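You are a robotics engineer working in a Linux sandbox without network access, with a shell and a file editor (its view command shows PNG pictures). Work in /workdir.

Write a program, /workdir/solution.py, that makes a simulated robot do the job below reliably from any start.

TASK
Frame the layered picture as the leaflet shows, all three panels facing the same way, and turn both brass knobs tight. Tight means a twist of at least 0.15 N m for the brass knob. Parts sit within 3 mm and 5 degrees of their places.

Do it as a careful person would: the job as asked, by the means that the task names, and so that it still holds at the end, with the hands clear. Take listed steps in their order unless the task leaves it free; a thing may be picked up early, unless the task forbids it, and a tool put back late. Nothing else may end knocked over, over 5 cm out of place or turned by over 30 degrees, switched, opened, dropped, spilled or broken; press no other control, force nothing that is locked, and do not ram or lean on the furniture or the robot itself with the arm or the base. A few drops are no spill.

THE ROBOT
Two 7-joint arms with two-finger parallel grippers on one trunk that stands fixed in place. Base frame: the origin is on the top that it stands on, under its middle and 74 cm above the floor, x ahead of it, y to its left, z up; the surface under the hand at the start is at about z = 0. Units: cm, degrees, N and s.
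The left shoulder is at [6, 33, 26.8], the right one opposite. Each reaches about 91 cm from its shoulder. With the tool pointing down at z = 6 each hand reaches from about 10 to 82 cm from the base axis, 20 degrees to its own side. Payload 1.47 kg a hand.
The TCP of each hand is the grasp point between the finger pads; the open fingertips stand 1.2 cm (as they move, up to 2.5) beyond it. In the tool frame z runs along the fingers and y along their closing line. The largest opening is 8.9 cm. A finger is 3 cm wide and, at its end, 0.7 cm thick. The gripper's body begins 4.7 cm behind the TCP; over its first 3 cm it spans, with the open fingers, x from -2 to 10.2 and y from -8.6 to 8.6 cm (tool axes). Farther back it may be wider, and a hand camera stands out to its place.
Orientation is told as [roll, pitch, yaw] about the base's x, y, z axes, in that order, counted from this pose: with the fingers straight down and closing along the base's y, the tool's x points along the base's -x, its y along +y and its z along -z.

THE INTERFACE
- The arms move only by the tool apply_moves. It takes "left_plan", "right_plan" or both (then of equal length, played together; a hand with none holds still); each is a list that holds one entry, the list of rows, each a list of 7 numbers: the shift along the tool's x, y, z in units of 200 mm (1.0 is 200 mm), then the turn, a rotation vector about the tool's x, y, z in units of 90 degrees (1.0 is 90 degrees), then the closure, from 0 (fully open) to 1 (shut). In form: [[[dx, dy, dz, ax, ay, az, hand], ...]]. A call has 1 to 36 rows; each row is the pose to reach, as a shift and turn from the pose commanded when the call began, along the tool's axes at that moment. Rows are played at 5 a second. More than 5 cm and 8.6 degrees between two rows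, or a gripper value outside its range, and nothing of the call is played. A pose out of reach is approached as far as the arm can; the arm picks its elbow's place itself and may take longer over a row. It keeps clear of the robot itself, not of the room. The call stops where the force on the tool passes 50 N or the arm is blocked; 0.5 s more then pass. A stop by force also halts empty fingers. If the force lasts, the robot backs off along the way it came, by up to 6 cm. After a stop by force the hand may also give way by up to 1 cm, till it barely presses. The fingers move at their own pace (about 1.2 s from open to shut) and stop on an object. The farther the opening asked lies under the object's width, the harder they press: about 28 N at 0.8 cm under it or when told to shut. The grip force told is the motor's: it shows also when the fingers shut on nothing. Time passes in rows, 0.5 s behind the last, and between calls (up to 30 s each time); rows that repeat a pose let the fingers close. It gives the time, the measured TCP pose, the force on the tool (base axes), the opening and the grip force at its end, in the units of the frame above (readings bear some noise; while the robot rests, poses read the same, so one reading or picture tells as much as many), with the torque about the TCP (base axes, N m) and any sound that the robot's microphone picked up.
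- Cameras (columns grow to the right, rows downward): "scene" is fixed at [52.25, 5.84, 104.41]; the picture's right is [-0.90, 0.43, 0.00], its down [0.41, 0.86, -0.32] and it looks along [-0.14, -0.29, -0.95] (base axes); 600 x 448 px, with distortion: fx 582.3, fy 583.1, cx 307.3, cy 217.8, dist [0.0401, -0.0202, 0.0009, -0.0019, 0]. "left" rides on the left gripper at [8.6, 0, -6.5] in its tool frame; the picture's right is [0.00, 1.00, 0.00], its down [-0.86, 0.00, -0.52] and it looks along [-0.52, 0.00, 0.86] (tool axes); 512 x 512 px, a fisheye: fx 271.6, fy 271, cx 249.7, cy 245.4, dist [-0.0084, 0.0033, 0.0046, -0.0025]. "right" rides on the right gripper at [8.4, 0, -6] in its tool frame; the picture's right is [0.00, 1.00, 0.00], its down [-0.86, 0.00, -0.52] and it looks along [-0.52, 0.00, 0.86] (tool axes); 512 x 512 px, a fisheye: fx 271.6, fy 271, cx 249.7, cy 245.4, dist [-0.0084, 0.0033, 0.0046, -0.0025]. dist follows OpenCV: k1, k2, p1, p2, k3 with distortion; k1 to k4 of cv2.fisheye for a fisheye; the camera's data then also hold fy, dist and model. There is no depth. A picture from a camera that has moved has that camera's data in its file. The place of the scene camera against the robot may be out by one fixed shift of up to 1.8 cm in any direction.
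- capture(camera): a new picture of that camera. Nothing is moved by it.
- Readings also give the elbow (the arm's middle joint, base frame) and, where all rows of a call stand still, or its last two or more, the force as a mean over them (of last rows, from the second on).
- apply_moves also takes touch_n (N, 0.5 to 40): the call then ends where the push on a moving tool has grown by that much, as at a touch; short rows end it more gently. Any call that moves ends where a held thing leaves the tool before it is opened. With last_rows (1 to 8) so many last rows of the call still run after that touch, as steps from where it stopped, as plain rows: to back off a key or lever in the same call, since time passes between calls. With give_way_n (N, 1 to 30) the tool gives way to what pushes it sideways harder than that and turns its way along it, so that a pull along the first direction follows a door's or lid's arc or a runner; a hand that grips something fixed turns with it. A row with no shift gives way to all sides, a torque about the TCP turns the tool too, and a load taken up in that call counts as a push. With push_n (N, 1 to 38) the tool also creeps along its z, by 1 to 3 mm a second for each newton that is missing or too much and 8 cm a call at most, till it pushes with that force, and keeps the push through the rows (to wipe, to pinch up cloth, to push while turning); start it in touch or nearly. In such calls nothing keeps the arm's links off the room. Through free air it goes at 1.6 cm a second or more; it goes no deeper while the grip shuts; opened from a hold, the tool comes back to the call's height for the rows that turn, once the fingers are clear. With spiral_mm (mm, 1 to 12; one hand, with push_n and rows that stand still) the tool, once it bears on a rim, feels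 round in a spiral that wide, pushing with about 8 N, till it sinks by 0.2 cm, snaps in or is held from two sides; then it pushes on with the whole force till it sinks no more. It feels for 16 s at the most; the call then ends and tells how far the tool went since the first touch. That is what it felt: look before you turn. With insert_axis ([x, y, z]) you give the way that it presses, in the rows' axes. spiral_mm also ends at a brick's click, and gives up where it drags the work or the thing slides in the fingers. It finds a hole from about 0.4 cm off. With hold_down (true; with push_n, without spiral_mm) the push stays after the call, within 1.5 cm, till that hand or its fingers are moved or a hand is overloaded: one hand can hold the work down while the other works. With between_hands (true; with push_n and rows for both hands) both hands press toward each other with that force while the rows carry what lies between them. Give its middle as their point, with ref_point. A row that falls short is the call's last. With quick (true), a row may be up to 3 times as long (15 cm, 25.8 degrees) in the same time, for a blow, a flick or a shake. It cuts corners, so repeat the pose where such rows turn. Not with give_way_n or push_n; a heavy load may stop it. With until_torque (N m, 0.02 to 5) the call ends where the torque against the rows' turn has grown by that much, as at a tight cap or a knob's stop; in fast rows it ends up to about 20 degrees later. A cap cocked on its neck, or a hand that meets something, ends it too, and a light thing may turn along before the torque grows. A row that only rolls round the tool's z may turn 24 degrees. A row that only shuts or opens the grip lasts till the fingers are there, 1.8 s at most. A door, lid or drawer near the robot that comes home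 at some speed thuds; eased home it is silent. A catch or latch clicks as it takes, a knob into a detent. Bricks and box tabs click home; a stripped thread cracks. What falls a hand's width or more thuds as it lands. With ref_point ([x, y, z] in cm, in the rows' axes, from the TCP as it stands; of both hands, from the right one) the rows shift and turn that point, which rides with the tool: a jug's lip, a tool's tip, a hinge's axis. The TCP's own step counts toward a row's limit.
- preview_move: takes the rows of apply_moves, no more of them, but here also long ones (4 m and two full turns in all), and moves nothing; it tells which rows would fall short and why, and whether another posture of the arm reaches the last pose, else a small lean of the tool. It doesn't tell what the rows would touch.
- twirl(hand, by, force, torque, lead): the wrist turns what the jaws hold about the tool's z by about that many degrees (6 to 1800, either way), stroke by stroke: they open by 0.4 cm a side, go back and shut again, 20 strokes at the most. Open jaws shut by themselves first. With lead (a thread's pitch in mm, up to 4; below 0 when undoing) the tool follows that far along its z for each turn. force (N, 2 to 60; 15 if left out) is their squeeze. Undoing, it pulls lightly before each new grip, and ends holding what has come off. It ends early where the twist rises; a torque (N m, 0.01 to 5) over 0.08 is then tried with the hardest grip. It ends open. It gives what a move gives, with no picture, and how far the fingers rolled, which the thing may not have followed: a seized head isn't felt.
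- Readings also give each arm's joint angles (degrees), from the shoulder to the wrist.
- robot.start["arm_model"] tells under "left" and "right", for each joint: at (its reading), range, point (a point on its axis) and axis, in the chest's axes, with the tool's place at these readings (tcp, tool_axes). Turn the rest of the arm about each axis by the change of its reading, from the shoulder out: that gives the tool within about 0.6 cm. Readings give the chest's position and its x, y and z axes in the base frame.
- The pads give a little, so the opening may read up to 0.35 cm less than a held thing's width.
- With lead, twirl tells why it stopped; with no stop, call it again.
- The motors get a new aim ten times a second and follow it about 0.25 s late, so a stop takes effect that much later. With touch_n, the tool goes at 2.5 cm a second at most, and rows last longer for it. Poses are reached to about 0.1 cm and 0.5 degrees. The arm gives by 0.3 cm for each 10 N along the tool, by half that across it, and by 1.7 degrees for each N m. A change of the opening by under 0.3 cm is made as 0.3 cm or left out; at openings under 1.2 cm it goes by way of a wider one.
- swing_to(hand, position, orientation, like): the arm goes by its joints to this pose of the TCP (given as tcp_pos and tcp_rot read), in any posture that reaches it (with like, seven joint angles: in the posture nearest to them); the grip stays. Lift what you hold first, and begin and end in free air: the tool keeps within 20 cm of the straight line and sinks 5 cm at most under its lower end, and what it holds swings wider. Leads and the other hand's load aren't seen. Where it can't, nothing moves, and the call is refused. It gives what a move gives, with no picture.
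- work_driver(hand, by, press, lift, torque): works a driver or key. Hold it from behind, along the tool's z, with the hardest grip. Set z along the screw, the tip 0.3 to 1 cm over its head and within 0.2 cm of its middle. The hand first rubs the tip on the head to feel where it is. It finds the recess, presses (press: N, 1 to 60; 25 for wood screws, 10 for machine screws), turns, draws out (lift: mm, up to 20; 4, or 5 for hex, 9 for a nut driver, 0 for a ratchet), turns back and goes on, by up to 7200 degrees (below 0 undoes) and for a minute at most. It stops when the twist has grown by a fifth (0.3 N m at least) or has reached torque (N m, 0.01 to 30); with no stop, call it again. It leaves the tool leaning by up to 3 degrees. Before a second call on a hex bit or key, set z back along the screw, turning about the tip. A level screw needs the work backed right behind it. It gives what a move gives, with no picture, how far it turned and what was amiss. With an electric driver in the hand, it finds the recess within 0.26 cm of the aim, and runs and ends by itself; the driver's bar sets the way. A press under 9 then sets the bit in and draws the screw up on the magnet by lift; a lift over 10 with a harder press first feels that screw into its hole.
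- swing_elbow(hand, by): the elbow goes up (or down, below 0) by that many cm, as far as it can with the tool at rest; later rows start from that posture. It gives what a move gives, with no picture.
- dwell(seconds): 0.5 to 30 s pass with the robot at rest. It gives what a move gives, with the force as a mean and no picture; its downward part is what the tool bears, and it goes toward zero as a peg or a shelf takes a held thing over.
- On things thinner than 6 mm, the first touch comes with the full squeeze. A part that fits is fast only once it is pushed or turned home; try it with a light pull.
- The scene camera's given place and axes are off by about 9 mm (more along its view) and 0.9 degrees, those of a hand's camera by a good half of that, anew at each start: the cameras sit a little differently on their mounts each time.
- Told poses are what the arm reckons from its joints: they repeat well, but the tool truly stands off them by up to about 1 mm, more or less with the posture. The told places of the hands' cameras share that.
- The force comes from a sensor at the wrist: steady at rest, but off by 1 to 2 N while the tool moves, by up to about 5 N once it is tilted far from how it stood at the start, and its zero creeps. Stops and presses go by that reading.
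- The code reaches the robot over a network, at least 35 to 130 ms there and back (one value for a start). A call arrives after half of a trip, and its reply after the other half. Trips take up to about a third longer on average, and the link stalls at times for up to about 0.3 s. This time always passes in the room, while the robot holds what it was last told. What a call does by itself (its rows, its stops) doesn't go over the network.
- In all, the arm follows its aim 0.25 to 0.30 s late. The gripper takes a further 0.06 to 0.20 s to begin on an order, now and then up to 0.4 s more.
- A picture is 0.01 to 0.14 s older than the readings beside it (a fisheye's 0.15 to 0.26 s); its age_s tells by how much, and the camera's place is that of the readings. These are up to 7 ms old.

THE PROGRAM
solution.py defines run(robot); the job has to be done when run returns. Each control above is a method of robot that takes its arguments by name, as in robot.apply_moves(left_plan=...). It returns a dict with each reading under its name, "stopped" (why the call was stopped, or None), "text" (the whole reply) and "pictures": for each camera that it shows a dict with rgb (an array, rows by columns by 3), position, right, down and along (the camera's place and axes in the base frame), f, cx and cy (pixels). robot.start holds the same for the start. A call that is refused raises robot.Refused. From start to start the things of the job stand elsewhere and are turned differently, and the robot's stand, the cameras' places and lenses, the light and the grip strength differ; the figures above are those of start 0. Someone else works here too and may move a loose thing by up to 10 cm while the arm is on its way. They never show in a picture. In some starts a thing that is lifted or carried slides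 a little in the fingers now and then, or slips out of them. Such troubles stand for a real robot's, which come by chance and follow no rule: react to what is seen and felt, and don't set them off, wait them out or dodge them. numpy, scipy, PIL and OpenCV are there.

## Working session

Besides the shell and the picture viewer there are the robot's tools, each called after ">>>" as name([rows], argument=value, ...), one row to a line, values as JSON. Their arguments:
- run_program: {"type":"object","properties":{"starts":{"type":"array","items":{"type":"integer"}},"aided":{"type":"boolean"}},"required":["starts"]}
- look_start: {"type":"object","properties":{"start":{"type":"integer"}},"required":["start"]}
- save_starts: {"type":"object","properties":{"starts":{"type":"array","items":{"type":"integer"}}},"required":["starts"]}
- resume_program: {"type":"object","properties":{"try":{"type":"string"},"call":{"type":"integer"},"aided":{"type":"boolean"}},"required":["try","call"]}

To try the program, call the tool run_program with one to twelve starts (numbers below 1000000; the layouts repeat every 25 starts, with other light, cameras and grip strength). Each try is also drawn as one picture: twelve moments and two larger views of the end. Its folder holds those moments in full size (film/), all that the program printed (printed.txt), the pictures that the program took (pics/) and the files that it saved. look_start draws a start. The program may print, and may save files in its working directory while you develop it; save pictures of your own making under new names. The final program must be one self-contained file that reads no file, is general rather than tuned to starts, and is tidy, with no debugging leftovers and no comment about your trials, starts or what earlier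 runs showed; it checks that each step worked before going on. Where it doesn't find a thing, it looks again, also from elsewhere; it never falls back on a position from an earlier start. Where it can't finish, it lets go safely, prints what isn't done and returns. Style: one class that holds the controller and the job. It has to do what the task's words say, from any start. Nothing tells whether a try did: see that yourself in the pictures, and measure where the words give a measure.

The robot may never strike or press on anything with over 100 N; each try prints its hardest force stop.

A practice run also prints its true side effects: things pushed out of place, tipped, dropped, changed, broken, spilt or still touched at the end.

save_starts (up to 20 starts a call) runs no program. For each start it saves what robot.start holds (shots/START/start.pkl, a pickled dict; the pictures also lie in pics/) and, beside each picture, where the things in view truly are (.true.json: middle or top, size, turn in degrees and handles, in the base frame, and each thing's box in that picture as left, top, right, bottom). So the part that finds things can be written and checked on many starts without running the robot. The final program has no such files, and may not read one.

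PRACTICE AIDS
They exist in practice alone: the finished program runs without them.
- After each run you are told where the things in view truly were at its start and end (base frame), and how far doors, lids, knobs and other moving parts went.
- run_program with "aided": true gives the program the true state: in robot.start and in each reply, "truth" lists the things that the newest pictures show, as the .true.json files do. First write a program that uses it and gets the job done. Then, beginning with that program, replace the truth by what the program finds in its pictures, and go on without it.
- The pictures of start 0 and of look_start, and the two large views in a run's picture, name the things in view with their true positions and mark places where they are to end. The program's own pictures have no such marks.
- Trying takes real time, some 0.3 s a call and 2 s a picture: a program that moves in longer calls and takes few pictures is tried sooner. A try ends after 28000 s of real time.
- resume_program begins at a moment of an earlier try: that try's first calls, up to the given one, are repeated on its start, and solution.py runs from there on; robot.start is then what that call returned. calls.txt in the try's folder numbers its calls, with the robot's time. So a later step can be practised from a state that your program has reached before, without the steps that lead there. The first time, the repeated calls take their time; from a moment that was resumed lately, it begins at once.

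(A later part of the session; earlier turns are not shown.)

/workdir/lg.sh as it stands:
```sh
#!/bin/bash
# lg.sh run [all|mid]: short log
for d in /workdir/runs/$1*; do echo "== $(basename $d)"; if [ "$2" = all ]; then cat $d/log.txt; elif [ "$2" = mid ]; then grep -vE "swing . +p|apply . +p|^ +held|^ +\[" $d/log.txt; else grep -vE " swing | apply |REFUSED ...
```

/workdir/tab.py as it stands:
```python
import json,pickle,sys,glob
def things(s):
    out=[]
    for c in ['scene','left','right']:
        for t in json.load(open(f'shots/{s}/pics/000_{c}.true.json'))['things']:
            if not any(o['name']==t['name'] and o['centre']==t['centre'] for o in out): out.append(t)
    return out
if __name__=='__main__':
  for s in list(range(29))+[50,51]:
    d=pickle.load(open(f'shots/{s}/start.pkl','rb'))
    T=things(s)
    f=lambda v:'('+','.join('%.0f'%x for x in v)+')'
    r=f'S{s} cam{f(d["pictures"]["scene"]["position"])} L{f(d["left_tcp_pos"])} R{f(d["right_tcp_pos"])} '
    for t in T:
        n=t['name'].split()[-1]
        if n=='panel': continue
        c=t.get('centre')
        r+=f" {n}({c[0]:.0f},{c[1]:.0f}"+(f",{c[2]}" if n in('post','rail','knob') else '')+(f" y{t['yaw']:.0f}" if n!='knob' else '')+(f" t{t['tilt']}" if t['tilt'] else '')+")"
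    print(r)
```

>>> run_program(starts=[306,320,301,323,321,318,311,309], aided=true)

```text
start 306: the program ran to its end; ended at 1110 s after 540 calls; force stops 0; side effects: none; picture: runs/024_start306/film.png
truly, at the start (base frame, cm): picture plinth middle [38.6, -16.2, 1.4], turned 50.0 degrees; frame post middle [16.5, 5.4, 9.1], turned 16.0 degrees; frame post middle [7.8, -15.0, 1.0], turned -107.0 degrees; frame rail middle [29.3, 6.2, 1.6], turned -38.0 degrees; meadow panel middle [58.6, -40.0, 3.7], turned 136.0 degrees; hills panel middle [62.2, -36.3, 5.4], turned 136.0 degrees; sky panel middle [55.0, -43.7, 7.2], turned 136.0 degrees; brass knob middle [9.6, 8.1, 2.0], turned -30.0 degrees; brass knob middle [33.6, -6.6, 1.2], turned 16.0 degrees; leaflet middle [35.1, -53.0, 13.3], turned 133.0 degrees; moulding board middle [21.7, 2.8, 1.3], turned 137.0 degrees; panel rack middle [58.6, -40.0, 1.2], turned 136.0 degrees
truly, at the end (base frame, cm): picture plinth middle [38.6, -16.2, 1.4], turned 50.0 degrees; frame post middle [32.5, -23.4, 9.6], turned -130.0 degrees; frame post middle [44.8, -8.9, 9.6], turned 49.0 degrees; frame rail middle [38.7, -16.1, 16.1], turned 49.0 degrees; meadow panel middle [39.7, -17.1, 5.5], turned 50.0 degrees; hills panel middle [38.6, -16.2, 7.2], turned 50.0 degrees; sky panel middle [37.6, -15.3, 9.0], turned 50.0 degrees; brass knob middle [32.4, -23.6, 18.1], turned -101.0 degrees; brass knob middle [44.9, -8.8, 18.1], turned -28.0 degrees; leaflet middle [35.1, -53.0, 13.3], turned 133.0 degrees
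Trying again: the hills has slid in the fingers.
Trying again: the hills has slid in the fingers.
Trying again: the hills has slid in the fingers.
Trying again: the hills has slid in the fingers.
The picture is framed and both knobs are tight.
done 8 calls 538 pics 106 real 1796 cpu 80

start 320: the program ran to its end; ended at 1344 s after 680 calls; force stops 0; side effects: none; picture: runs/024_start320/film.png
truly, at the start (base frame, cm): picture plinth middle [38.8, -27.1, 1.4], turned 110.0 degrees; frame post middle [16.5, -2.4, 3.6], turned -40.0 degrees; frame post middle [9.1, -7.2, 8.3], turned -53.0 degrees; frame rail middle [29.8, 6.7, 1.6], turned 133.0 degrees; meadow panel middle [62.9, -40.8, 3.7], turned 138.0 degrees; hills panel middle [66.4, -36.9, 5.4], turned 138.0 degrees; sky panel middle [59.4, -44.7, 7.2], turned 138.0 degrees; brass knob middle [5.4, 5.0, 1.2], turned 2.0 degrees; brass knob middle [26.6, -4.2, 2.0], turned 175.0 degrees; leaflet middle [30.4, -57.5, 13.3], turned 124.0 degrees; moulding board middle [24.3, 1.6, 1.3], turned 133.0 degrees; panel rack middle [62.9, -40.8, 1.2], turned 138.0 degrees
truly, at the end (base frame, cm): picture plinth middle [38.8, -27.1, 1.4], turned 110.0 degrees; frame post middle [42.0, -36.0, 9.6], turned -71.0 degrees; frame post middle [35.6, -18.1, 9.6], turned 109.0 degrees; frame rail middle [38.7, -27.1, 16.1], turned 110.0 degrees; meadow panel middle [40.1, -26.6, 5.5], turned 110.0 degrees; hills panel middle [38.8, -27.1, 7.2], turned 110.0 degrees; sky panel middle [37.5, -27.5, 9.0], turned 110.0 degrees; brass knob middle [42.1, -36.2, 18.1], turned -150.0 degrees; brass knob middle [35.5, -18.0, 18.1], turned -7.0 degrees; leaflet middle [30.4, -57.5, 13.3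], turned 124.0 degrees
Trying again: the post has slid in the fingers.
Trying again: the post slipped out of the fingers.
Trying again: the hills has slid in the fingers.
Trying again: the hills has slid in the fingers.
Trying again: the sky has slid in the fingers.
Trying again: the right hand did not get through: out of reach.
Trying again: the right hand did not get through: out of reach.
Trying again: the right hand did not get through: out of reach.
Trying again: the fingers met something on their way to the knob.
The picture is framed and both knobs are tight.
done 8 calls 678 pics 130 real 2091 cpu 95

start 301: the program ran to its end; ended at 925 s after 436 calls; force stops 0; side effects: none; picture: runs/024_start301/film.png
truly, at the start (base frame, cm): picture plinth middle [41.3, -22.2, 1.4], turned -94.0 degrees; frame post middle [-2.1, 10.2, 1.2], turned 140.0 degrees; frame post middle [19.5, -13.4, 1.5], turned 45.0 degrees; frame rail middle [34.5, -2.3, 1.6], turned -128.0 degrees; meadow panel middle [62.2, -38.8, 3.7], turned 146.0 degrees; hills panel middle [65.1, -34.5, 5.4], turned 146.0 degrees; sky panel middle [59.3, -43.1, 7.2], turned 146.0 degrees; brass knob middle [12.7, 9.3, 2.0], turned -149.0 degrees; brass knob middle [20.8, 3.5, 2.0], turned 40.0 degrees; leaflet middle [32.9, -60.6, 13.3], turned 149.0 degrees; moulding board middle [22.4, 2.3, 1.3], turned 132.0 degrees; panel rack middle [62.2, -38.8, 1.2], turned 146.0 degrees
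truly, at the end (base frame, cm): picture plinth middle [41.3, -22.2, 1.4], turned -94.0 degrees; frame post middle [42.0, -12.7, 9.6], turned 85.0 degrees; frame post middle [40.6, -31.6, 9.6], turned -95.0 degrees; frame rail middle [41.2, -22.3, 16.1], turned 86.0 degrees; meadow panel middle [42.7, -22.3, 5.5], turned 86.0 degrees; hills panel middle [41.3, -22.2, 7.2], turned 86.0 degrees; sky panel middle [39.9, -22.1, 9.0], turned 86.0 degrees; brass knob middle [40.6, -31.8, 18.1], turned 152.0 degrees; brass knob middle [42.0, -12.5, 18.1], turned -109.0 degrees; leaflet middle [32.9, -60.6, 13.3], turned 149.0 degrees
The picture is framed and both knobs are tight.
done 8 calls 430 pics 78 real 1458 cpu 56

start 323: the program ran to its end; ended at 1079 s after 887 calls; force stops 0; side effects: none; picture: runs/024_start323/film.png
truly, at the start (base frame, cm): picture plinth middle [42.9, -20.8, 1.4], turned -11.0 degrees; frame post middle [14.8, 0.7, 9.4], turned 138.0 degrees; frame post middle [28.1, -17.2, 3.2], turned -11.0 degrees; frame rail middle [21.7, 11.3, 1.6], turned 174.0 degrees; meadow panel middle [62.5, -41.7, 3.7], turned 109.0 degrees; hills panel middle [67.5, -40.0, 5.4], turned 109.0 degrees; sky panel middle [57.6, -43.4, 7.2], turned 109.0 degrees; brass knob middle [10.7, 3.3, 2.0], turned 159.0 degrees; brass knob middle [32.5, -0.3, 2.0], turned 162.0 degrees; leaflet middle [37.4, -56.6, 13.3], turned 138.0 degrees; panel rack middle [62.5, -41.7, 1.2], turned 109.0 degrees; moulding board middle [22.6, 3.0, 1.3], turned 138.0 degrees
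truly, at the end (base frame, cm): picture plinth middle [42.9, -20.8, 1.4], turned -11.0 degrees; frame post middle [52.2, -22.6, 9.6], turned -11.0 degrees; frame post middle [33.5, -18.9, 9.6], turned 169.0 degrees; frame rail middle [42.8, -20.7, 16.1], turned -11.0 degrees; meadow panel middle [42.6, -22.2, 5.5], turned -11.0 degrees; hills panel middle [42.8, -20.8, 7.2], turned -11.0 degrees; sky panel middle [43.2, -19.4, 9.0], turned -11.0 degrees; brass knob middle [10.7, 3.3, 2.0], turned 159.0 degrees; brass knob middle [32.5, -0.3, 2.0], turned 162.0 degrees; leaflet middle [37.4, -56.6, 13.3], turned 138.0 degrees
Trying again: the post does not go into its place.
Trying again: the post does not go into its place.
Trying again: the post does not go into its place.
Trying again: the post does not go into its place.
Trying again: the post does not go into its place.
Trying again: the post does not go into its place.
Trying again: no way was found to take hold of the knob.
Trying again: no way was found to take hold of the knob.
Trying again: no way was found to take hold of the knob.
Trying again: no way was found to take hold of the knob.
Trying again: no way was found to take hold of the knob.
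Trying again: no way was found to take hold of the knob.
Trying again: no way was found to take hold of the knob.
Trying again: no way was found to take hold of the knob.
Trying again: no way was found to take hold of the knob.
Trying again: no way was found to take hold of the knob.
Trying again: no way was found to take hold of the knob.
Trying again: no way was found to take hold of the knob.
Trying again: no way was found to take hold of the knob.
Trying again: no way was found to take hold of the knob.
Stopping: the knob could not be brought to its place. Not in place yet: knob, knob.
done 6 calls 887 pics 109 real 1717 cpu 79

start 321: the program ran to its end; ended at 947 s after 442 calls; force stops 0; side effects: none; picture: runs/024_start321/film.png
truly, at the start (base frame, cm): picture plinth middle [37.6, -23.7, 1.4], turned 144.0 degrees; frame post middle [16.4, 18.6, 1.5], turned -38.0 degrees; frame post middle [15.4, -16.7, 8.3], turned -73.0 degrees; frame rail middle [27.1, 9.3, 1.6], turned 142.0 degrees; meadow panel middle [62.3, -41.6, 3.7], turned 120.0 degrees; hills panel middle [66.8, -39.0, 5.4], turned 120.0 degrees; sky panel middle [57.8, -44.2, 7.2], turned 120.0 degrees; brass knob middle [6.6, 15.3, 1.2], turned -128.0 degrees; brass knob middle [25.2, 0.1, 2.0], turned 23.0 degrees; leaflet middle [40.2, -56.8, 13.3], turned 133.0 degrees; panel rack middle [62.3, -41.6, 1.2], turned 120.0 degrees; moulding board middle [22.4, 3.4, 1.3], turned 142.0 degrees
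truly, at the end (base frame, cm): picture plinth middle [37.6, -23.7, 1.4], turned 144.0 degrees; frame post middle [45.3, -29.3, 9.6], turned -37.0 degrees; frame post middle [29.9, -18.1, 9.6], turned 143.0 degrees; frame rail middle [37.6, -23.7, 16.1], turned -36.0 degrees; meadow panel middle [36.8, -24.8, 5.5], turned -36.0 degrees; hills panel middle [37.6, -23.7, 7.2], turned -36.0 degrees; sky panel middle [38.4, -22.6, 9.0], turned -36.0 degrees; brass knob middle [29.8, -18.0, 18.1], turned 14.0 degrees; brass knob middle [45.4, -29.4, 18.1], turned 21.0 degrees; leaflet middle [40.2, -56.8, 13.3], turned 133.0 degrees
Trying again: the hills has slid in the fingers.
Trying again: the hills has slid in the fingers.
The picture is framed and both knobs are tight.
done 8 calls 440 pics 85 real 1452 cpu 69

start 318: the program ran to its end; ended at 922 s after 436 calls; force stops 0; side effects: none; picture: runs/024_start318/film.png
truly, at the start (base frame, cm): picture plinth middle [43.0, -22.2, 1.4], turned 8.0 degrees; frame post middle [30.4, -4.3, 1.8], turned 123.0 degrees; frame post middle [13.3, -13.8, 8.3], turned -80.0 degrees; frame rail middle [30.4, 8.0, 1.6], turned 129.0 degrees; meadow panel middle [61.7, -41.1, 3.7], turned 112.0 degrees; hills panel middle [66.5, -39.1, 5.4], turned 112.0 degrees; sky panel middle [56.8, -43.1, 7.2], turned 112.0 degrees; brass knob middle [5.4, 7.9, 1.2], turned 171.0 degrees; brass knob middle [24.1, 1.6, 2.0], turned -105.0 degrees; leaflet middle [29.5, -56.4, 13.3], turned 143.0 degrees; panel rack middle [61.7, -41.1, 1.2], turned 112.0 degrees; moulding board middle [24.5, 3.3, 1.3], turned 129.0 degrees
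truly, at the end (base frame, cm): picture plinth middle [43.0, -22.2, 1.4], turned 8.0 degrees; frame post middle [33.6, -23.6, 9.6], turned -173.0 degrees; frame post middle [52.4, -20.9, 9.6], turned 8.0 degrees; frame rail middle [43.1, -22.3, 16.1], turned -171.0 degrees; meadow panel middle [43.2, -23.6, 5.5], turned 8.0 degrees; hills panel middle [43.0, -22.2, 7.2], turned 8.0 degrees; sky panel middle [42.8, -20.8, 9.0], turned 8.0 degrees; brass knob middle [52.6, -20.8, 18.1], turned -112.0 degrees; brass knob middle [33.4, -23.6, 18.1], turned -92.0 degrees; leaflet middle [29.5, -56.4, 13.3], turned 143.0 degrees
The picture is framed and both knobs are tight.
done 8 calls 436 pics 84 real 1348 cpu 59

start 311: the program ran to its end; ended at 1046 s after 543 calls; force stops 0; side effects: none; picture: runs/024_start311/film.png
truly, at the start (base frame, cm): picture plinth middle [29.2, -31.7, 1.4], turned 82.0 degrees; frame post middle [43.2, -48.8, 1.8], turned -66.0 degrees; frame post middle [58.0, -39.2, 1.0], turned 105.0 degrees; frame rail middle [45.3, -64.6, 1.6], turned -42.0 degrees; meadow panel middle [10.9, -15.5, 3.7], turned -54.0 degrees; hills panel middle [6.7, -18.6, 5.4], turned -54.0 degrees; sky panel middle [15.2, -12.5, 7.2], turned -54.0 degrees; brass knob middle [60.0, -65.6, 2.0], turned -168.0 degrees; brass knob middle [63.7, -60.0, 2.0], turned -49.0 degrees; leaflet middle [37.4, -4.3, 13.3], turned -45.0 degrees; moulding board middle [50.3, -59.0, 1.3], turned -42.0 degrees; panel rack middle [10.9, -15.5, 1.2], turned -54.0 degrees
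truly, at the end (base frame, cm): picture plinth middle [29.2, -31.7, 1.4], turned 82.0 degrees; frame post middle [30.5, -22.3, 9.6], turned 81.0 degrees; frame post middle [27.8, -41.1, 9.6], turned -99.0 degrees; frame rail middle [29.2, -31.6, 16.1], turned 82.0 degrees; meadow panel middle [30.6, -31.8, 5.5], turned 82.0 degrees; hills panel middle [29.2, -31.6, 7.2], turned 82.0 degrees; sky panel middle [27.8, -31.4, 9.0], turned 82.0 degrees; brass knob middle [30.5, -22.1, 18.1], turned -54.0 degrees; brass knob middle [27.8, -41.3, 18.1], turned 33.0 degrees; leaflet middle [37.4, -4.3, 13.3], turned -45.0 degrees
Trying again: the knob is no longer where it was.
Trying again: the knob does not go into its place.
The picture is framed and both knobs are tight.
done 8 calls 541 pics 97 real 1600 cpu 75

start 309: the program ran to its end; ended at 792 s after 373 calls; force stops 0; side effects: none; picture: runs/024_start309/film.png
truly, at the start (base frame, cm): picture plinth middle [34.3, -40.6, 1.4], turned 56.0 degrees; frame post middle [53.0, -72.3, 3.2], turned 69.0 degrees; frame post middle [67.7, -55.7, 8.3], turned 179.0 degrees; frame rail middle [50.1, -74.6, 1.6], turned -21.0 degrees; meadow panel middle [16.4, -20.0, 3.7], turned -60.0 degrees; hills panel middle [11.9, -22.6, 5.4], turned -60.0 degrees; sky panel middle [20.9, -17.4, 7.2], turned -60.0 degrees; brass knob middle [64.6, -70.4, 2.0], turned -109.0 degrees; brass knob middle [47.9, -58.1, 2.0], turned -173.0 degrees; leaflet middle [49.6, -6.2, 13.3], turned -34.0 degrees; panel rack middle [16.4, -20.0, 1.2], turned -60.0 degrees
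truly, at the end (base frame, cm): picture plinth middle [34.3, -40.6, 1.4], turned 56.0 degrees; frame post middle [29.0, -48.5, 9.6], turned -125.0 degrees; frame post middle [39.7, -32.8, 9.6], turned 55.0 degrees; frame rail middle [34.2, -40.7, 16.1], turned 56.0 degrees; meadow panel middle [35.4, -41.4, 5.5], turned 56.0 degrees; hills panel middle [34.3, -40.7, 7.2], turned 56.0 degrees; sky panel middle [33.1, -39.8, 9.0], turned 56.0 degrees; brass knob middle [39.8, -32.6, 18.1], turned -49.0 degrees; brass knob middle [28.9, -48.6, 18.1], turned 96.0 degrees
The picture is framed and both knobs are tight.
done 8 calls 370 pics 71 real 1233 cpu 46
```

```bash
cd /workdir; cp -r src /tmp/src_024; ./lg.sh 024_start323 | awk '/INSTALL meadow/{f=1} /INSTALL knob/{f=0} !f' | cut -c1-170 | head -90
```

```text
== 024_start323
survey leaflet[-.35 .05 -.03] plinth[-.05 -.02 0] rack sky[-.02 -.08 0] hills[-.1 .09 -.02] meadow[0 -.02 -.25] board[0 -.02 0] rail[.05 -.08 .08] post[-.07 .01 .03] post
#29 INSTALL post t33
 calibrated right [9.09 -.04 -7.22] err[-.07 -.03 0] tilt .0/0
 #48 examine post m0.77 lead35.9 [28.1 -17.23 3.23] err[0 -.03 .03] tilt 80.0/80
 #48 pick post right cost1.8 lean21 [5. -29. 7. 163. 30 53. -138.] grasp [2.27 0 9.69] [-.87 0 -.5]
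 #52 ref post m0.69 seen70 [.01 .05 -.02 .05 -.01 .01] err[-.05 -.03 .03] tilt 80.0/80
 #57 put post final=True cost0.8 lean60 [6. 21. 4. 107. 18. 109. 18.]
 #60 ref post m0.76 seen64 [.04 .01 -.05 -.32 -.13 -.01] err[.12 -.04 .1] tilt .1/0
 #60 ref plinth m0.93 seen53 [-.09 -.01 -.01 0 0 .02] err[.02 -.04 -.01] tilt .0/0
 #63 ref post m0.81 seen64 [.02 0 -.01 -.08 -.1 .08] err[.06 -.06 .08] tilt .2/0
 #63 ref plinth m0.92 seen55 [.02 .01 -.01 0 0 .04] err[-.01 -.04 -.01] tilt .0/0
!! Trying again: the post does not go into its place.
 #126 put post final=True cost0.8 lean60 [5. 21. 5. 107. 18. 109. 18.]
 #129 ref post m0.79 seen64 [0 -.01 .01 -.08 -.07 .06] err[.1 -.03 -.01] tilt .2/0
 #129 ref plinth m0.92 seen51 [-.01 -.01 0 0 0 .01] err[.01 -.04 -.02] tilt .0/0
 #132 ref post m0.82 seen64 [.03 0 0 0 -.24 .09] err[.09 -.08 .06] tilt .2/0
 #132 ref plinth m0.91 seen55 [0 .02 -.01 0 0 .01] err[0 -.06 -.03] tilt .0/0
!! Trying again: the post does not go into its place.
 #209 put post final=True cost0.8 lean60 [5. 21. 5. 107. 18. 109. 18.]
 #212 ref post m0.79 seen64 [.02 0 -.01 .01 -.02 .03] err[.11 -.09 .04] tilt .2/0
 #212 ref plinth m0.93 seen51 [.01 -.01 0 0 0 -.04] err[-.01 -.05 -.03] tilt .0/0
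 #215 ref post m0.84 seen64 [.04 0 -.01 .02 -.24 .02] err[.13 -.1 0] tilt .1/0
 #215 ref plinth m0.92 seen55 [.01 -.01 .01 0 0 0] err[-.01 -.03 -.02] tilt .0/0
!! Trying again: the post does not go into its place.
 #297 put post final=False cost2.3 lean29 [58. -25. -15. 166. 16. 61. -146.]
 #301 ref post m0.80 seen64 [.01 .01 .01 .09 .03 .06] err[.04 -.02 .11] tilt 89.9/90
 #304 ref post m0.79 seen64 [-.01 0 0 -.01 .03 .08] err[-.01 -.04 .11] tilt 89.9/90
 #317 examine post m0.70 lead13.8 [8.62 -15.37 1.05] err[.12 .03 .05] tilt 90.3/90
 #317 pick post right cost2.5 lean30 [54. -22. -11. 164. 18. 62. -146.] grasp [2.27 0 9.69] [-.87 0 -.5]
 #322 ref post m0.82 seen70 [0 .13 -.03 .05 0 0] err[.09 -.1 .05] tilt 90.3/90
 #327 put post final=True cost0.8 lean60 [6. 21. 4. 107. 18. 109. 18.]
 #330 ref post m0.80 seen64 [.02 -.09 0 -.27 -.08 .09] err[.05 -.08 .01] tilt .5/0
 #330 ref plinth m0.93 seen53 [.01 .02 0 0 0 .05] err[-.02 -.05 -.02] tilt .0/0
 #333 ref post m0.85 seen64 [.04 0 -.01 .04 -.19 .02] err[.11 -.04 .09] tilt .1/0
 #333 ref plinth m0.92 seen55 [-.02 -.02 0 0 0 -.06] err[0 -.03 -.02] tilt .0/0
!! Trying again: the post does not go into its place.
 #390 put post final=True cost0.8 lean60 [6. 21. 4. 107. 18. 109. 18.]
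 #393 ref post m0.79 seen64 [-.02 0 .01 .01 .04 -.01] err[.11 -.1 .11] tilt .1/0
 #393 ref plinth m0.94 seen51 [.01 .01 0 0 0 0] err[-.02 -.03 -.02] tilt .0/0
 #396 ref post m0.82 seen64 [0 0 0 -.02 .02 -.01] err[.12 -.03 .05] tilt .1/0
 #396 ref plinth m0.91 seen55 [-.02 -.01 -.01 0 0 -.01] err[0 -.03 -.03] tilt .0/0
!! Trying again: the post does not go into its place.
 #462 put post final=True cost0.8 lean60 [6. 21. 5. 107. 18. 109. 18.]
 #465 ref post m0.80 seen64 [.01 0 0 .02 -.05 -.01] err[.11 -.1 .04] tilt .1/0
 #465 ref plinth m0.93 seen53 [.03 .02 0 0 0 0] err[-.03 -.04 -.03] tilt .0/0
 #468 ref post m0.83 seen64 [.01 0 0 .02 -.05 -.03] err[.07 -.08 .08] tilt .2/0
 #468 ref plinth m0.91 seen55 [.02 .01 .01 0 -.01 -.05] err[-.06 -.04 -.02] tilt .0/0
!! Trying again: the post does not go into its place.
 #540 put post final=False cost2.4 lean30 [60 -25. -18. 166. 15. 61. -145.]
 #544 ref post m0.81 seen64 [-.01 .01 -.02 -.01 .16 .03] err[.06 -.05 .09] tilt 89.8/90
 #547 ref post m0.80 seen64 [-.01 0 0 -.01 .15 .05] err[.02 -.01 .1] tilt 89.7/90
 #562 examine post False m0.13 lead1.5 [8.56 -15.42 1.13] err[6.36 -3.82 .13] tilt 90.1/90
 #570 find_again post 2 [2.29 -11.68 1.05] err[.09 -.08 .05] tilt 89.9/90
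 #578 examine post m0.75 lead19.0 [2.22 -11.61 1.11] err[.02 -.01 .11] tilt 90.3/90
 #578 pick post right cost2.4 lean30 [74. -26. -14. 168. 24. 56. -134.] grasp [2.27 0 9.69] [-.87 0 -.5]
 #585 ref post m0.76 seen70 [0 .06 .01 .07 0 0] err[.03 -.07 .1] tilt 90.3/90
 #590 put post final=True cost0.8 lean60 [6. 21. 4. 107. 18. 109. 18.]
 #595 ref post m0.80 seen64 [.02 -.07 .01 -.25 -.09 .07] err[.05 -.08 .03] tilt .2/0
 #595 ref plinth m0.93 seen52 [-.05 -.01 0 0 0 .03] err[-.01 -.03 -.02] tilt .0/0
 #598 ref post m0.84 seen64 [.03 0 0 .04 -.16 .01] err[.12 -.03 .05] tilt .3/0
 #598 ref plinth m0.91 seen55 [.02 .01 0 0 0 -.02] err[-.03 -.04 -.02] tilt .0/0
 #616 examine post m0.78 lead13.9 [33.58 -18.98 9.63] err[.08 -.08 .03] tilt .0/0
#616 INSTALL post t710
 #622 examine post m0.88 lead23.1 [14.84 .68 9.44] err[.04 -.02 .04] tilt .0/0
 #622 pick post right cost0.1 lean0 [72. -22. 3. 143. 2. 59. -64.] grasp [.2 0 11.33] [0 0 -1.]
 #625 ref post m0.82 seen44 [0 -.03 0 0 0 .01] err[.01 -.04 .04] tilt .0/0
 #630 put post final=True cost0.1 lean0 [11. 2. 1. 119. 0 59. 24.]
 #633 ref post m0.84 seen46 [-.03 .03 .06 -.2 -.07 .06] err[-.01 -.08 .09] tilt .1/0
 #633 ref plinth m0.85 seen58 [.07 -.02 0 0 0 -.01] err[-.08 -.02 -.02] tilt .0/0
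 #636 ref post m0.84 seen46 [0 0 0 -.01 -.01 .01] err[-.03 -.03 .08] tilt .1/0
 #636 ref plinth m0.86 seen52 [0 0 0 0 0 .03] err[-.08 -.02 -.02] tilt .0/0
 #653 examine post m0.87 lead11.9 [52.18 -22.73 9.67] err[-.02 -.13 .07] tilt .1/0
#799 INSTALL knob t980
 #806 examine knob m0.70 lead0.0 [10.67 3.29 2.01] err[-.03 -.01 .01] tilt .0/0
!! Trying again: no way was found to take hold of the knob.
 #812 examine knob m0.70 lead0.0 [10.64 3.27 2.04] err[-.06 -.03 .04] tilt .0/0
!! Trying again: no way was found to take hold of the knob.
 #818 examine knob m0.70 lead0.0 [10.65 3.27 2.05] err[-.05 -.03 .05] tilt .0/0
!! Trying again: no way was found to take hold of the knob.
 #824 examine knob m0.70 lead0.0 [10.65 3.27 2.03] err[-.05 -.03 .03] tilt .0/0
!! Trying again: no way was found to take hold of the knob.
 #830 examine knob m0.71 lead0.0 [10.67 3.3 2.04] err[-.03 0 .04] tilt .0/0
!! Trying again: no way was found to take hold of the knob.
 #836 examine knob m0.65 lead0.0 [10.68 3.3 2.06] err[-.02 0 .06] tilt .0/0
!! Trying again: no way was found to take hold of the knob.
 #842 examine knob m0.67 lead0.0 [10.65 3.28 2.02] err[-.05 -.02 .02] tilt .0/0
!! Trying again: no way was found to take hold of the knob.
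 #848 examine knob m0.69 lead0.0 [10.65 3.28 2.04] err[-.05 -.02 .04] tilt .0/0
!! Trying again: no way was found to take hold of the knob.
```

```bash
cd /workdir && grep -v "held" runs/024_start323/log.txt | awk '/#63 refresh plinth/{f=1} /#126 put/{f=0} /#598 refresh plinth/{f=1} /#616 /{f=0} f' | sed -E 's/ +/ /g; s/stopped in row/row/; s/ apply r//; s/ w4.*STOP/ S/; s/ w4.*//; s/\(right hand\): touch//; s/.\x27touch_n\x27: /T/' | cut -c1-100
```

```text
 #63 refresh plinth True m0.92 seen55 [ 0.02 0.01 -0.01 -0. 0. 0.04] err[-0.01 -0.04 -0.01] tilt 0.0
 #64 t95 p[ 35.59 -19.35 14.75] F[ 0.1 0.2 -0.3]
 #65 t96 p[ 35.58 -19.33 14.36] F[0.1 0. 0. ]
 #66 t97 p[ 35.59 -19.33 14.37] F[ 0.3 0. -0.1]
 #67 t99 T8} p[ 35.7 -19.34 14. ] F[ 0.1 -0.1 0.8] S row 7 
 #68 t100 p[ 35.68 -19.32 14.5 ] F[ 0.1 0.2 -0.3]
 #69 t101 p[ 35.65 -19.43 14.32] F[ 0.1 0.1 -0.3]
 #70 t103 T8} p[ 35.7 -19.43 14.11] F[-0.1 0.3 1.1] S row 7 
 #71 t104 p[ 35.7 -19.41 14.59] F[ 0.2 0.4 -0.4]
 #72 t105 p[ 35.62 -19.31 14.36] F[-0.3 -0.1 -0.1]
 #73 t106 T8} p[ 35.64 -19.26 14.09] F[ 0. -0.1 0.6] S row 6 
 #74 t107 p[ 35.63 -19.26 14.57] F[ 0.4 0.2 -0.3]
 #75 t108 p[ 35.53 -19.52 14.35] F[ 0.5 0. -0.2]
 #76 t109 p[ 35.58 -19.59 14.34] F[ 0.2 -0.1 0. ]
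 #77 t110 p[ 35.68 -19.55 14.32] F[ 0.2 0.1 -0.1]
 #78 t111 p[ 35.49 -19.49 14.28] F[-0.3 0.2 -0.3]
 #79 t112 p[ 35.66 -19.55 14.38] F[0.2 0.2 0.1]
 #80 t114 T8} p[ 35.69 -19.51 14.09] F[0.3 0.2 0.9] S row 7 
 #81 t114 p[ 35.66 -19.53 14.58] F[ 0.1 0.3 -0.4]
 #82 t116 p[ 35.43 -19.37 14.3 ] F[ 0.3 0.4 -0.5]
 #83 t116 p[ 35.44 -19.37 14.33] F[ 0.4 0.3 -0.6]
 #84 t117 p[ 35.36 -19.42 14.3 ] F[ 0.1 0.4 -0.7]
 #85 t118 p[ 35.42 -19.37 14.32] F[ 0.1 0. -0.5]
 #86 t120 T8} p[ 35.47 -19.4 14.1 ] F[0. 0.1 1.3] S row 6 
 #87 t121 p[ 35.38 -19.32 14.6 ] F[ 0.3 0.6 -0.1]
 #88 t122 p[ 35.66 -19.25 14.34] F[ 0.3 0.5 -0.1]
 #89 t122 p[ 35.73 -19.38 14.32] F[0.3 0.3 0.1]
 #90 t123 p[ 35.72 -19.37 14.32] F[0.3 0.4 0.2]
 #91 t124 p[ 35.65 -19.25 14.29] F[0.8 0.3 0.1]
 #92 t125 p[ 35.72 -19.35 14.28] F[ 0.5 0.4 -0.3]
 #93 t127 T8} p[ 35.77 -19.32 14.1 ] F[0.1 0.3 0.9] S row 6 
 #94 t127 p[ 35.69 -19.39 14.61] F[ 0.2 0.1 -0.2]
 #95 t129 p[ 35.58 -19.61 14.36] F[ 0.3 0.2 -0.7]
 #96 t129 p[ 35.65 -19.54 14.33] F[ 0.3 0.6 -0.5]
 #97 t131 T8} p[ 35.73 -19.55 14.08] F[-0.2 0.4 0.5] S row 6 
 #98 t132 p[ 35.72 -19.51 14.58] F[ 0. 0.7 -0.5]
 #99 t133 p[ 35.47 -19.3 14.32] F[ 0.3 0.3 -0.1]
 #100 t134 p[ 35.42 -19.18 14.32] F[ 0.3 -0.1 -0.3]
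 #101 t135 p[ 35.42 -19.2 14.32] F[ 0.3 0.1 -0.3]
 #102 t135 p[ 35.4 -19.35 14.3 ] F[ 0.1 0.3 -0.3]
 #103 t136 p[ 35.41 -19.19 14.39] F[ 0.3 0.4 -0.1]
 #104 t138 T8} p[ 35.47 -19.22 14.1 ] F[0.5 0.4 1.4] S row 6 
 #105 t139 p[ 35.35 -19.23 14.61] F[ 0. 0.3 -0.6]
 #106 t140 p[ 35.39 -19.51 14.38] F[0.1 0.5 0.3]
 #107 t141 p[ 35.38 -19.5 14.36] F[0. 0.5 0.2]
 #108 t142 p[ 35.43 -19.42 14.32] F[0. 0.5 0. ]
 #109 t144 T8} p[ 35.53 -19.45 14.11] F[-0.2 0.5 1.6] S row 7 
 #110 t144 p[ 35.44 -19.35 14.6 ] F[-0.1 0.2 -0.2]
 #111 t146 p[ 35.8 -19.39 14.32] F[ 0.2 0.3 -0.2]
 #112 t146 p[ 35.77 -19.52 14.32] F[-0.1 0.2 -0.3]
 #113 t148 T8} p[ 35.84 -19.49 14.11] F[-0.5 0.4 0.9] S row 6 
 #114 t149 p[ 35.78 -19.48 14.54] F[ 0. 0.6 -0.3]
 #115 t150 p[ 35.54 -19.15 14.37] F[ 0.1 0.4 -0.2]
 #116 t151 p[ 35.7 -19.16 14.35] F[-0.2 0.5 -0.1]
 #117 t152 p[ 35.62 -19.22 14.31] F[-0.4 0.4 -0.1]
 #118 t154 T8} p[ 35.65 -19.19 14.09] F[0.1 0.1 0.7] S row 6 
 #119 t154 p[ 35.6 -19.17 14.54] F[ 0.4 0.5 -0.2]
 #120 t156 p[ 35.49 -19.63 14.34] F[ 0.3 0.4 -0.1]
 #121 t158 T8} p[ 35.56 -19.64 14.11] F[0.2 0.1 1. ] S row 6 
 #122 t158 p[ 35.5 -19.65 14.6 ] F[ 0.1 0.7 -0.3]
 #123 t159 p[ 35.3 -19.35 14.31] F[-0.1 -0.2 -0.2]
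 #124 t161 T8} p[ 35.35 -19.33 14.09] F[0.1 0.1 1.4] S row 6 
 #125 t162 p[ 35.26 -19.41 14.57] F[ 0. 0.5 -0.5]
 #126 t163 p[ 35.3 -19.43 18.09] F[0.2 0.1 0.4]
!! Trying again: the post does not go into its place.
 #598 refresh plinth True m0.91 seen55 [ 0.02 0.01 0. -0. -0. -0.02] err[-0.03 -0.04 -0.02] tilt 0.0
 #599 t690 p[ 35.55 -19.45 14.66] F[-0.3 0.4 -0.1]
 #600 t691 p[ 35.56 -19.44 14.27] F[-0.1 0.7 0.2]
 #601 t692 p[ 35.56 -19.44 14.28] F[-0.1 0.7 0.3]
 #602 t692 p[ 35.48 -19.35 14.28] F[0. 0.5 0. ]
 #603 t693 p[ 35.57 -19.3 14.24] F[0.3 0.6 0. ]
 #604 t694 p[ 35.63 -19.4 14.26] F[ 0. 0.2 -0.5]
 #605 t696 T8} p[ 35.64 -19.37 13.19] F[0.7 0.2 0.2]
 #606 t697 T10} p[ 35.68 -19.43 12.96] F[2.3 0.1 0.7]
 #607 t699 T9} p[ 35.68 -19.38 12.57] F[0.5 0.3 1.1] S row 8 
 #608 t701 p[ 35.57 -19.39 12.54] F[0.1 0.6 0.5] w5.95 
 #609 t702 p[ 35.57 -19.38 18.78] F[-0.4 0.3 0.7] w5.95 
 #610 t705 swing r p[ 35.47 -26.78 28.92] F[0.2 0.3 0.2] w5.95 
 #611 t706 p[ 35.45 -26.78 23.89] F[-0.1 0.5 0.7] w5.95 
 #614 t709 swing r p[ 23.68 -15.12 28.47] F[0.1 0.3 0. ] w5.95 
```

```bash
cd /workdir && python3 t7.py 024; grep -v "held" runs/024_start323/log.txt | awk '/#63 refresh plinth/{f=1} /#616 /{f=0} f' | grep -E "touch_n.: 8|put post" | sed -E 's/ +/ /g; s/.*put post.*/\n/; s/.* p\[ ?//; s/\] F.*//; s/35\././; s/ -19\./ ./' | tr '\n' '|' | sed 's/|||/\n/g'
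```

```text
024_start301 lean45 (0.11,-0.08>0.06,-0.04 z0.71) 
024_start301 lean30 (-0.00,0.02>-0.06,-0.01 z0.67) 
024_start306 lean15 (-0.05,-0.02>-0.03,0.02 z0.63) 
024_start306 lean15 (-0.03,0.05>-0.07,0.04 z0.64) 
024_start309 lean60 (0.05,0.03>-0.01,0.04 z0.61) 
024_start309 lean0 (-0.08,0.05>-0.02,-0.01 z0.51) 
024_start311 lean60 (-0.13,0.02>-0.06,0.02 z0.66) 
024_start311 lean45 (0.07,0.09>0.05,0.09 z0.71) 
024_start318 lean60 (-0.03,0.00>-0.01,-0.01 z0.63) 
024_start318 lean30 (-0.06,-0.00>-0.00,-0.02 z0.65) 
024_start320 lean90 (0.03,-0.06>-0.00,-0.03 z1.38) ..(-0.01,0.05>0.02,0.03 z0.74) 
.7 .34 14. |.7 .43 14.11|.64 .26 14.09|.69 .51 14.09|.47 .4 14.1 |.77 .32 14.1 |.73 .55 14.08|.47 .22 14.1 |.53 .45 14.11|.84 .49 14.11|.65 .19 14.09|.56 .64 14.11|.35 .33 14.09
.67 .41 13.98|.73 .44 13.97|.76 .34 13.99|.55 .5 14.11|.48 .46 14.08|.71 .32 14.11|.78 .51 14.08|.72 .33 13.95|.5 .61 14.07|.88 .45 14.08|.63 .12 14.1 |.62 .64 14.11|.44 .44 14.07
.62 .44 14.06|.66 .43 13.95|.67 .29 14.08|.65 .52 14.07|.43 .32 14.09|.75 .3 14.09|.71 .6 14.07|.56 .21 14.06|.48 .52 14.08|.86 .42 14.08|.68 .17 14.1 |.49 .69 14.1 |.4 .36 14.07
||.65 .35 14.08|.72 .37 13.95|.67 .23 14.06|.68 .51 14.09|.47 .35 14.1 |.7 .34 13.94|.63 .61 14.08|.5 .25 14.08|.45 .42 14.1 |.87 .44 14.09|.66 .13 14.08|.59 .62 14.1 |.35 .34 14.1 
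.73 .41 13.93|.72 .4 13.93|.64 .28 14.03|.6 .44 14.07|.47 .41 14.1 |.7 .34 13.95|.72 .55 14.11|.56 .25 14.07|.49 .48 14.09|.82 .46 14.1 |.65 .18 14.08|.48 .58 14.1 |.52 .34 14.04
.59 .36 13.94|.72 .36 13.92|.66 .3 14.05|.51 .54 14.08|.45 .37 14.07|.68 .37 13.95|.71 .49 14.08|.42 .24 14.07|.42 .47 14.1 |.78 .55 14.1 |.62 .14 14.08|.44 .62 14.08|.37 .34 14.07
||.64 .37 13.19|Traceback (most recent call last):
  File "/workdir/t7.py", line 11, in <module>
    T=[k for k,(l,p) in enumerate(L) if 'touch_n' in l];home=L[T[-1]][1];s=f'{d[5:]} lean{lean} '
                                                               ~^^^^
IndexError: list index out of range
```

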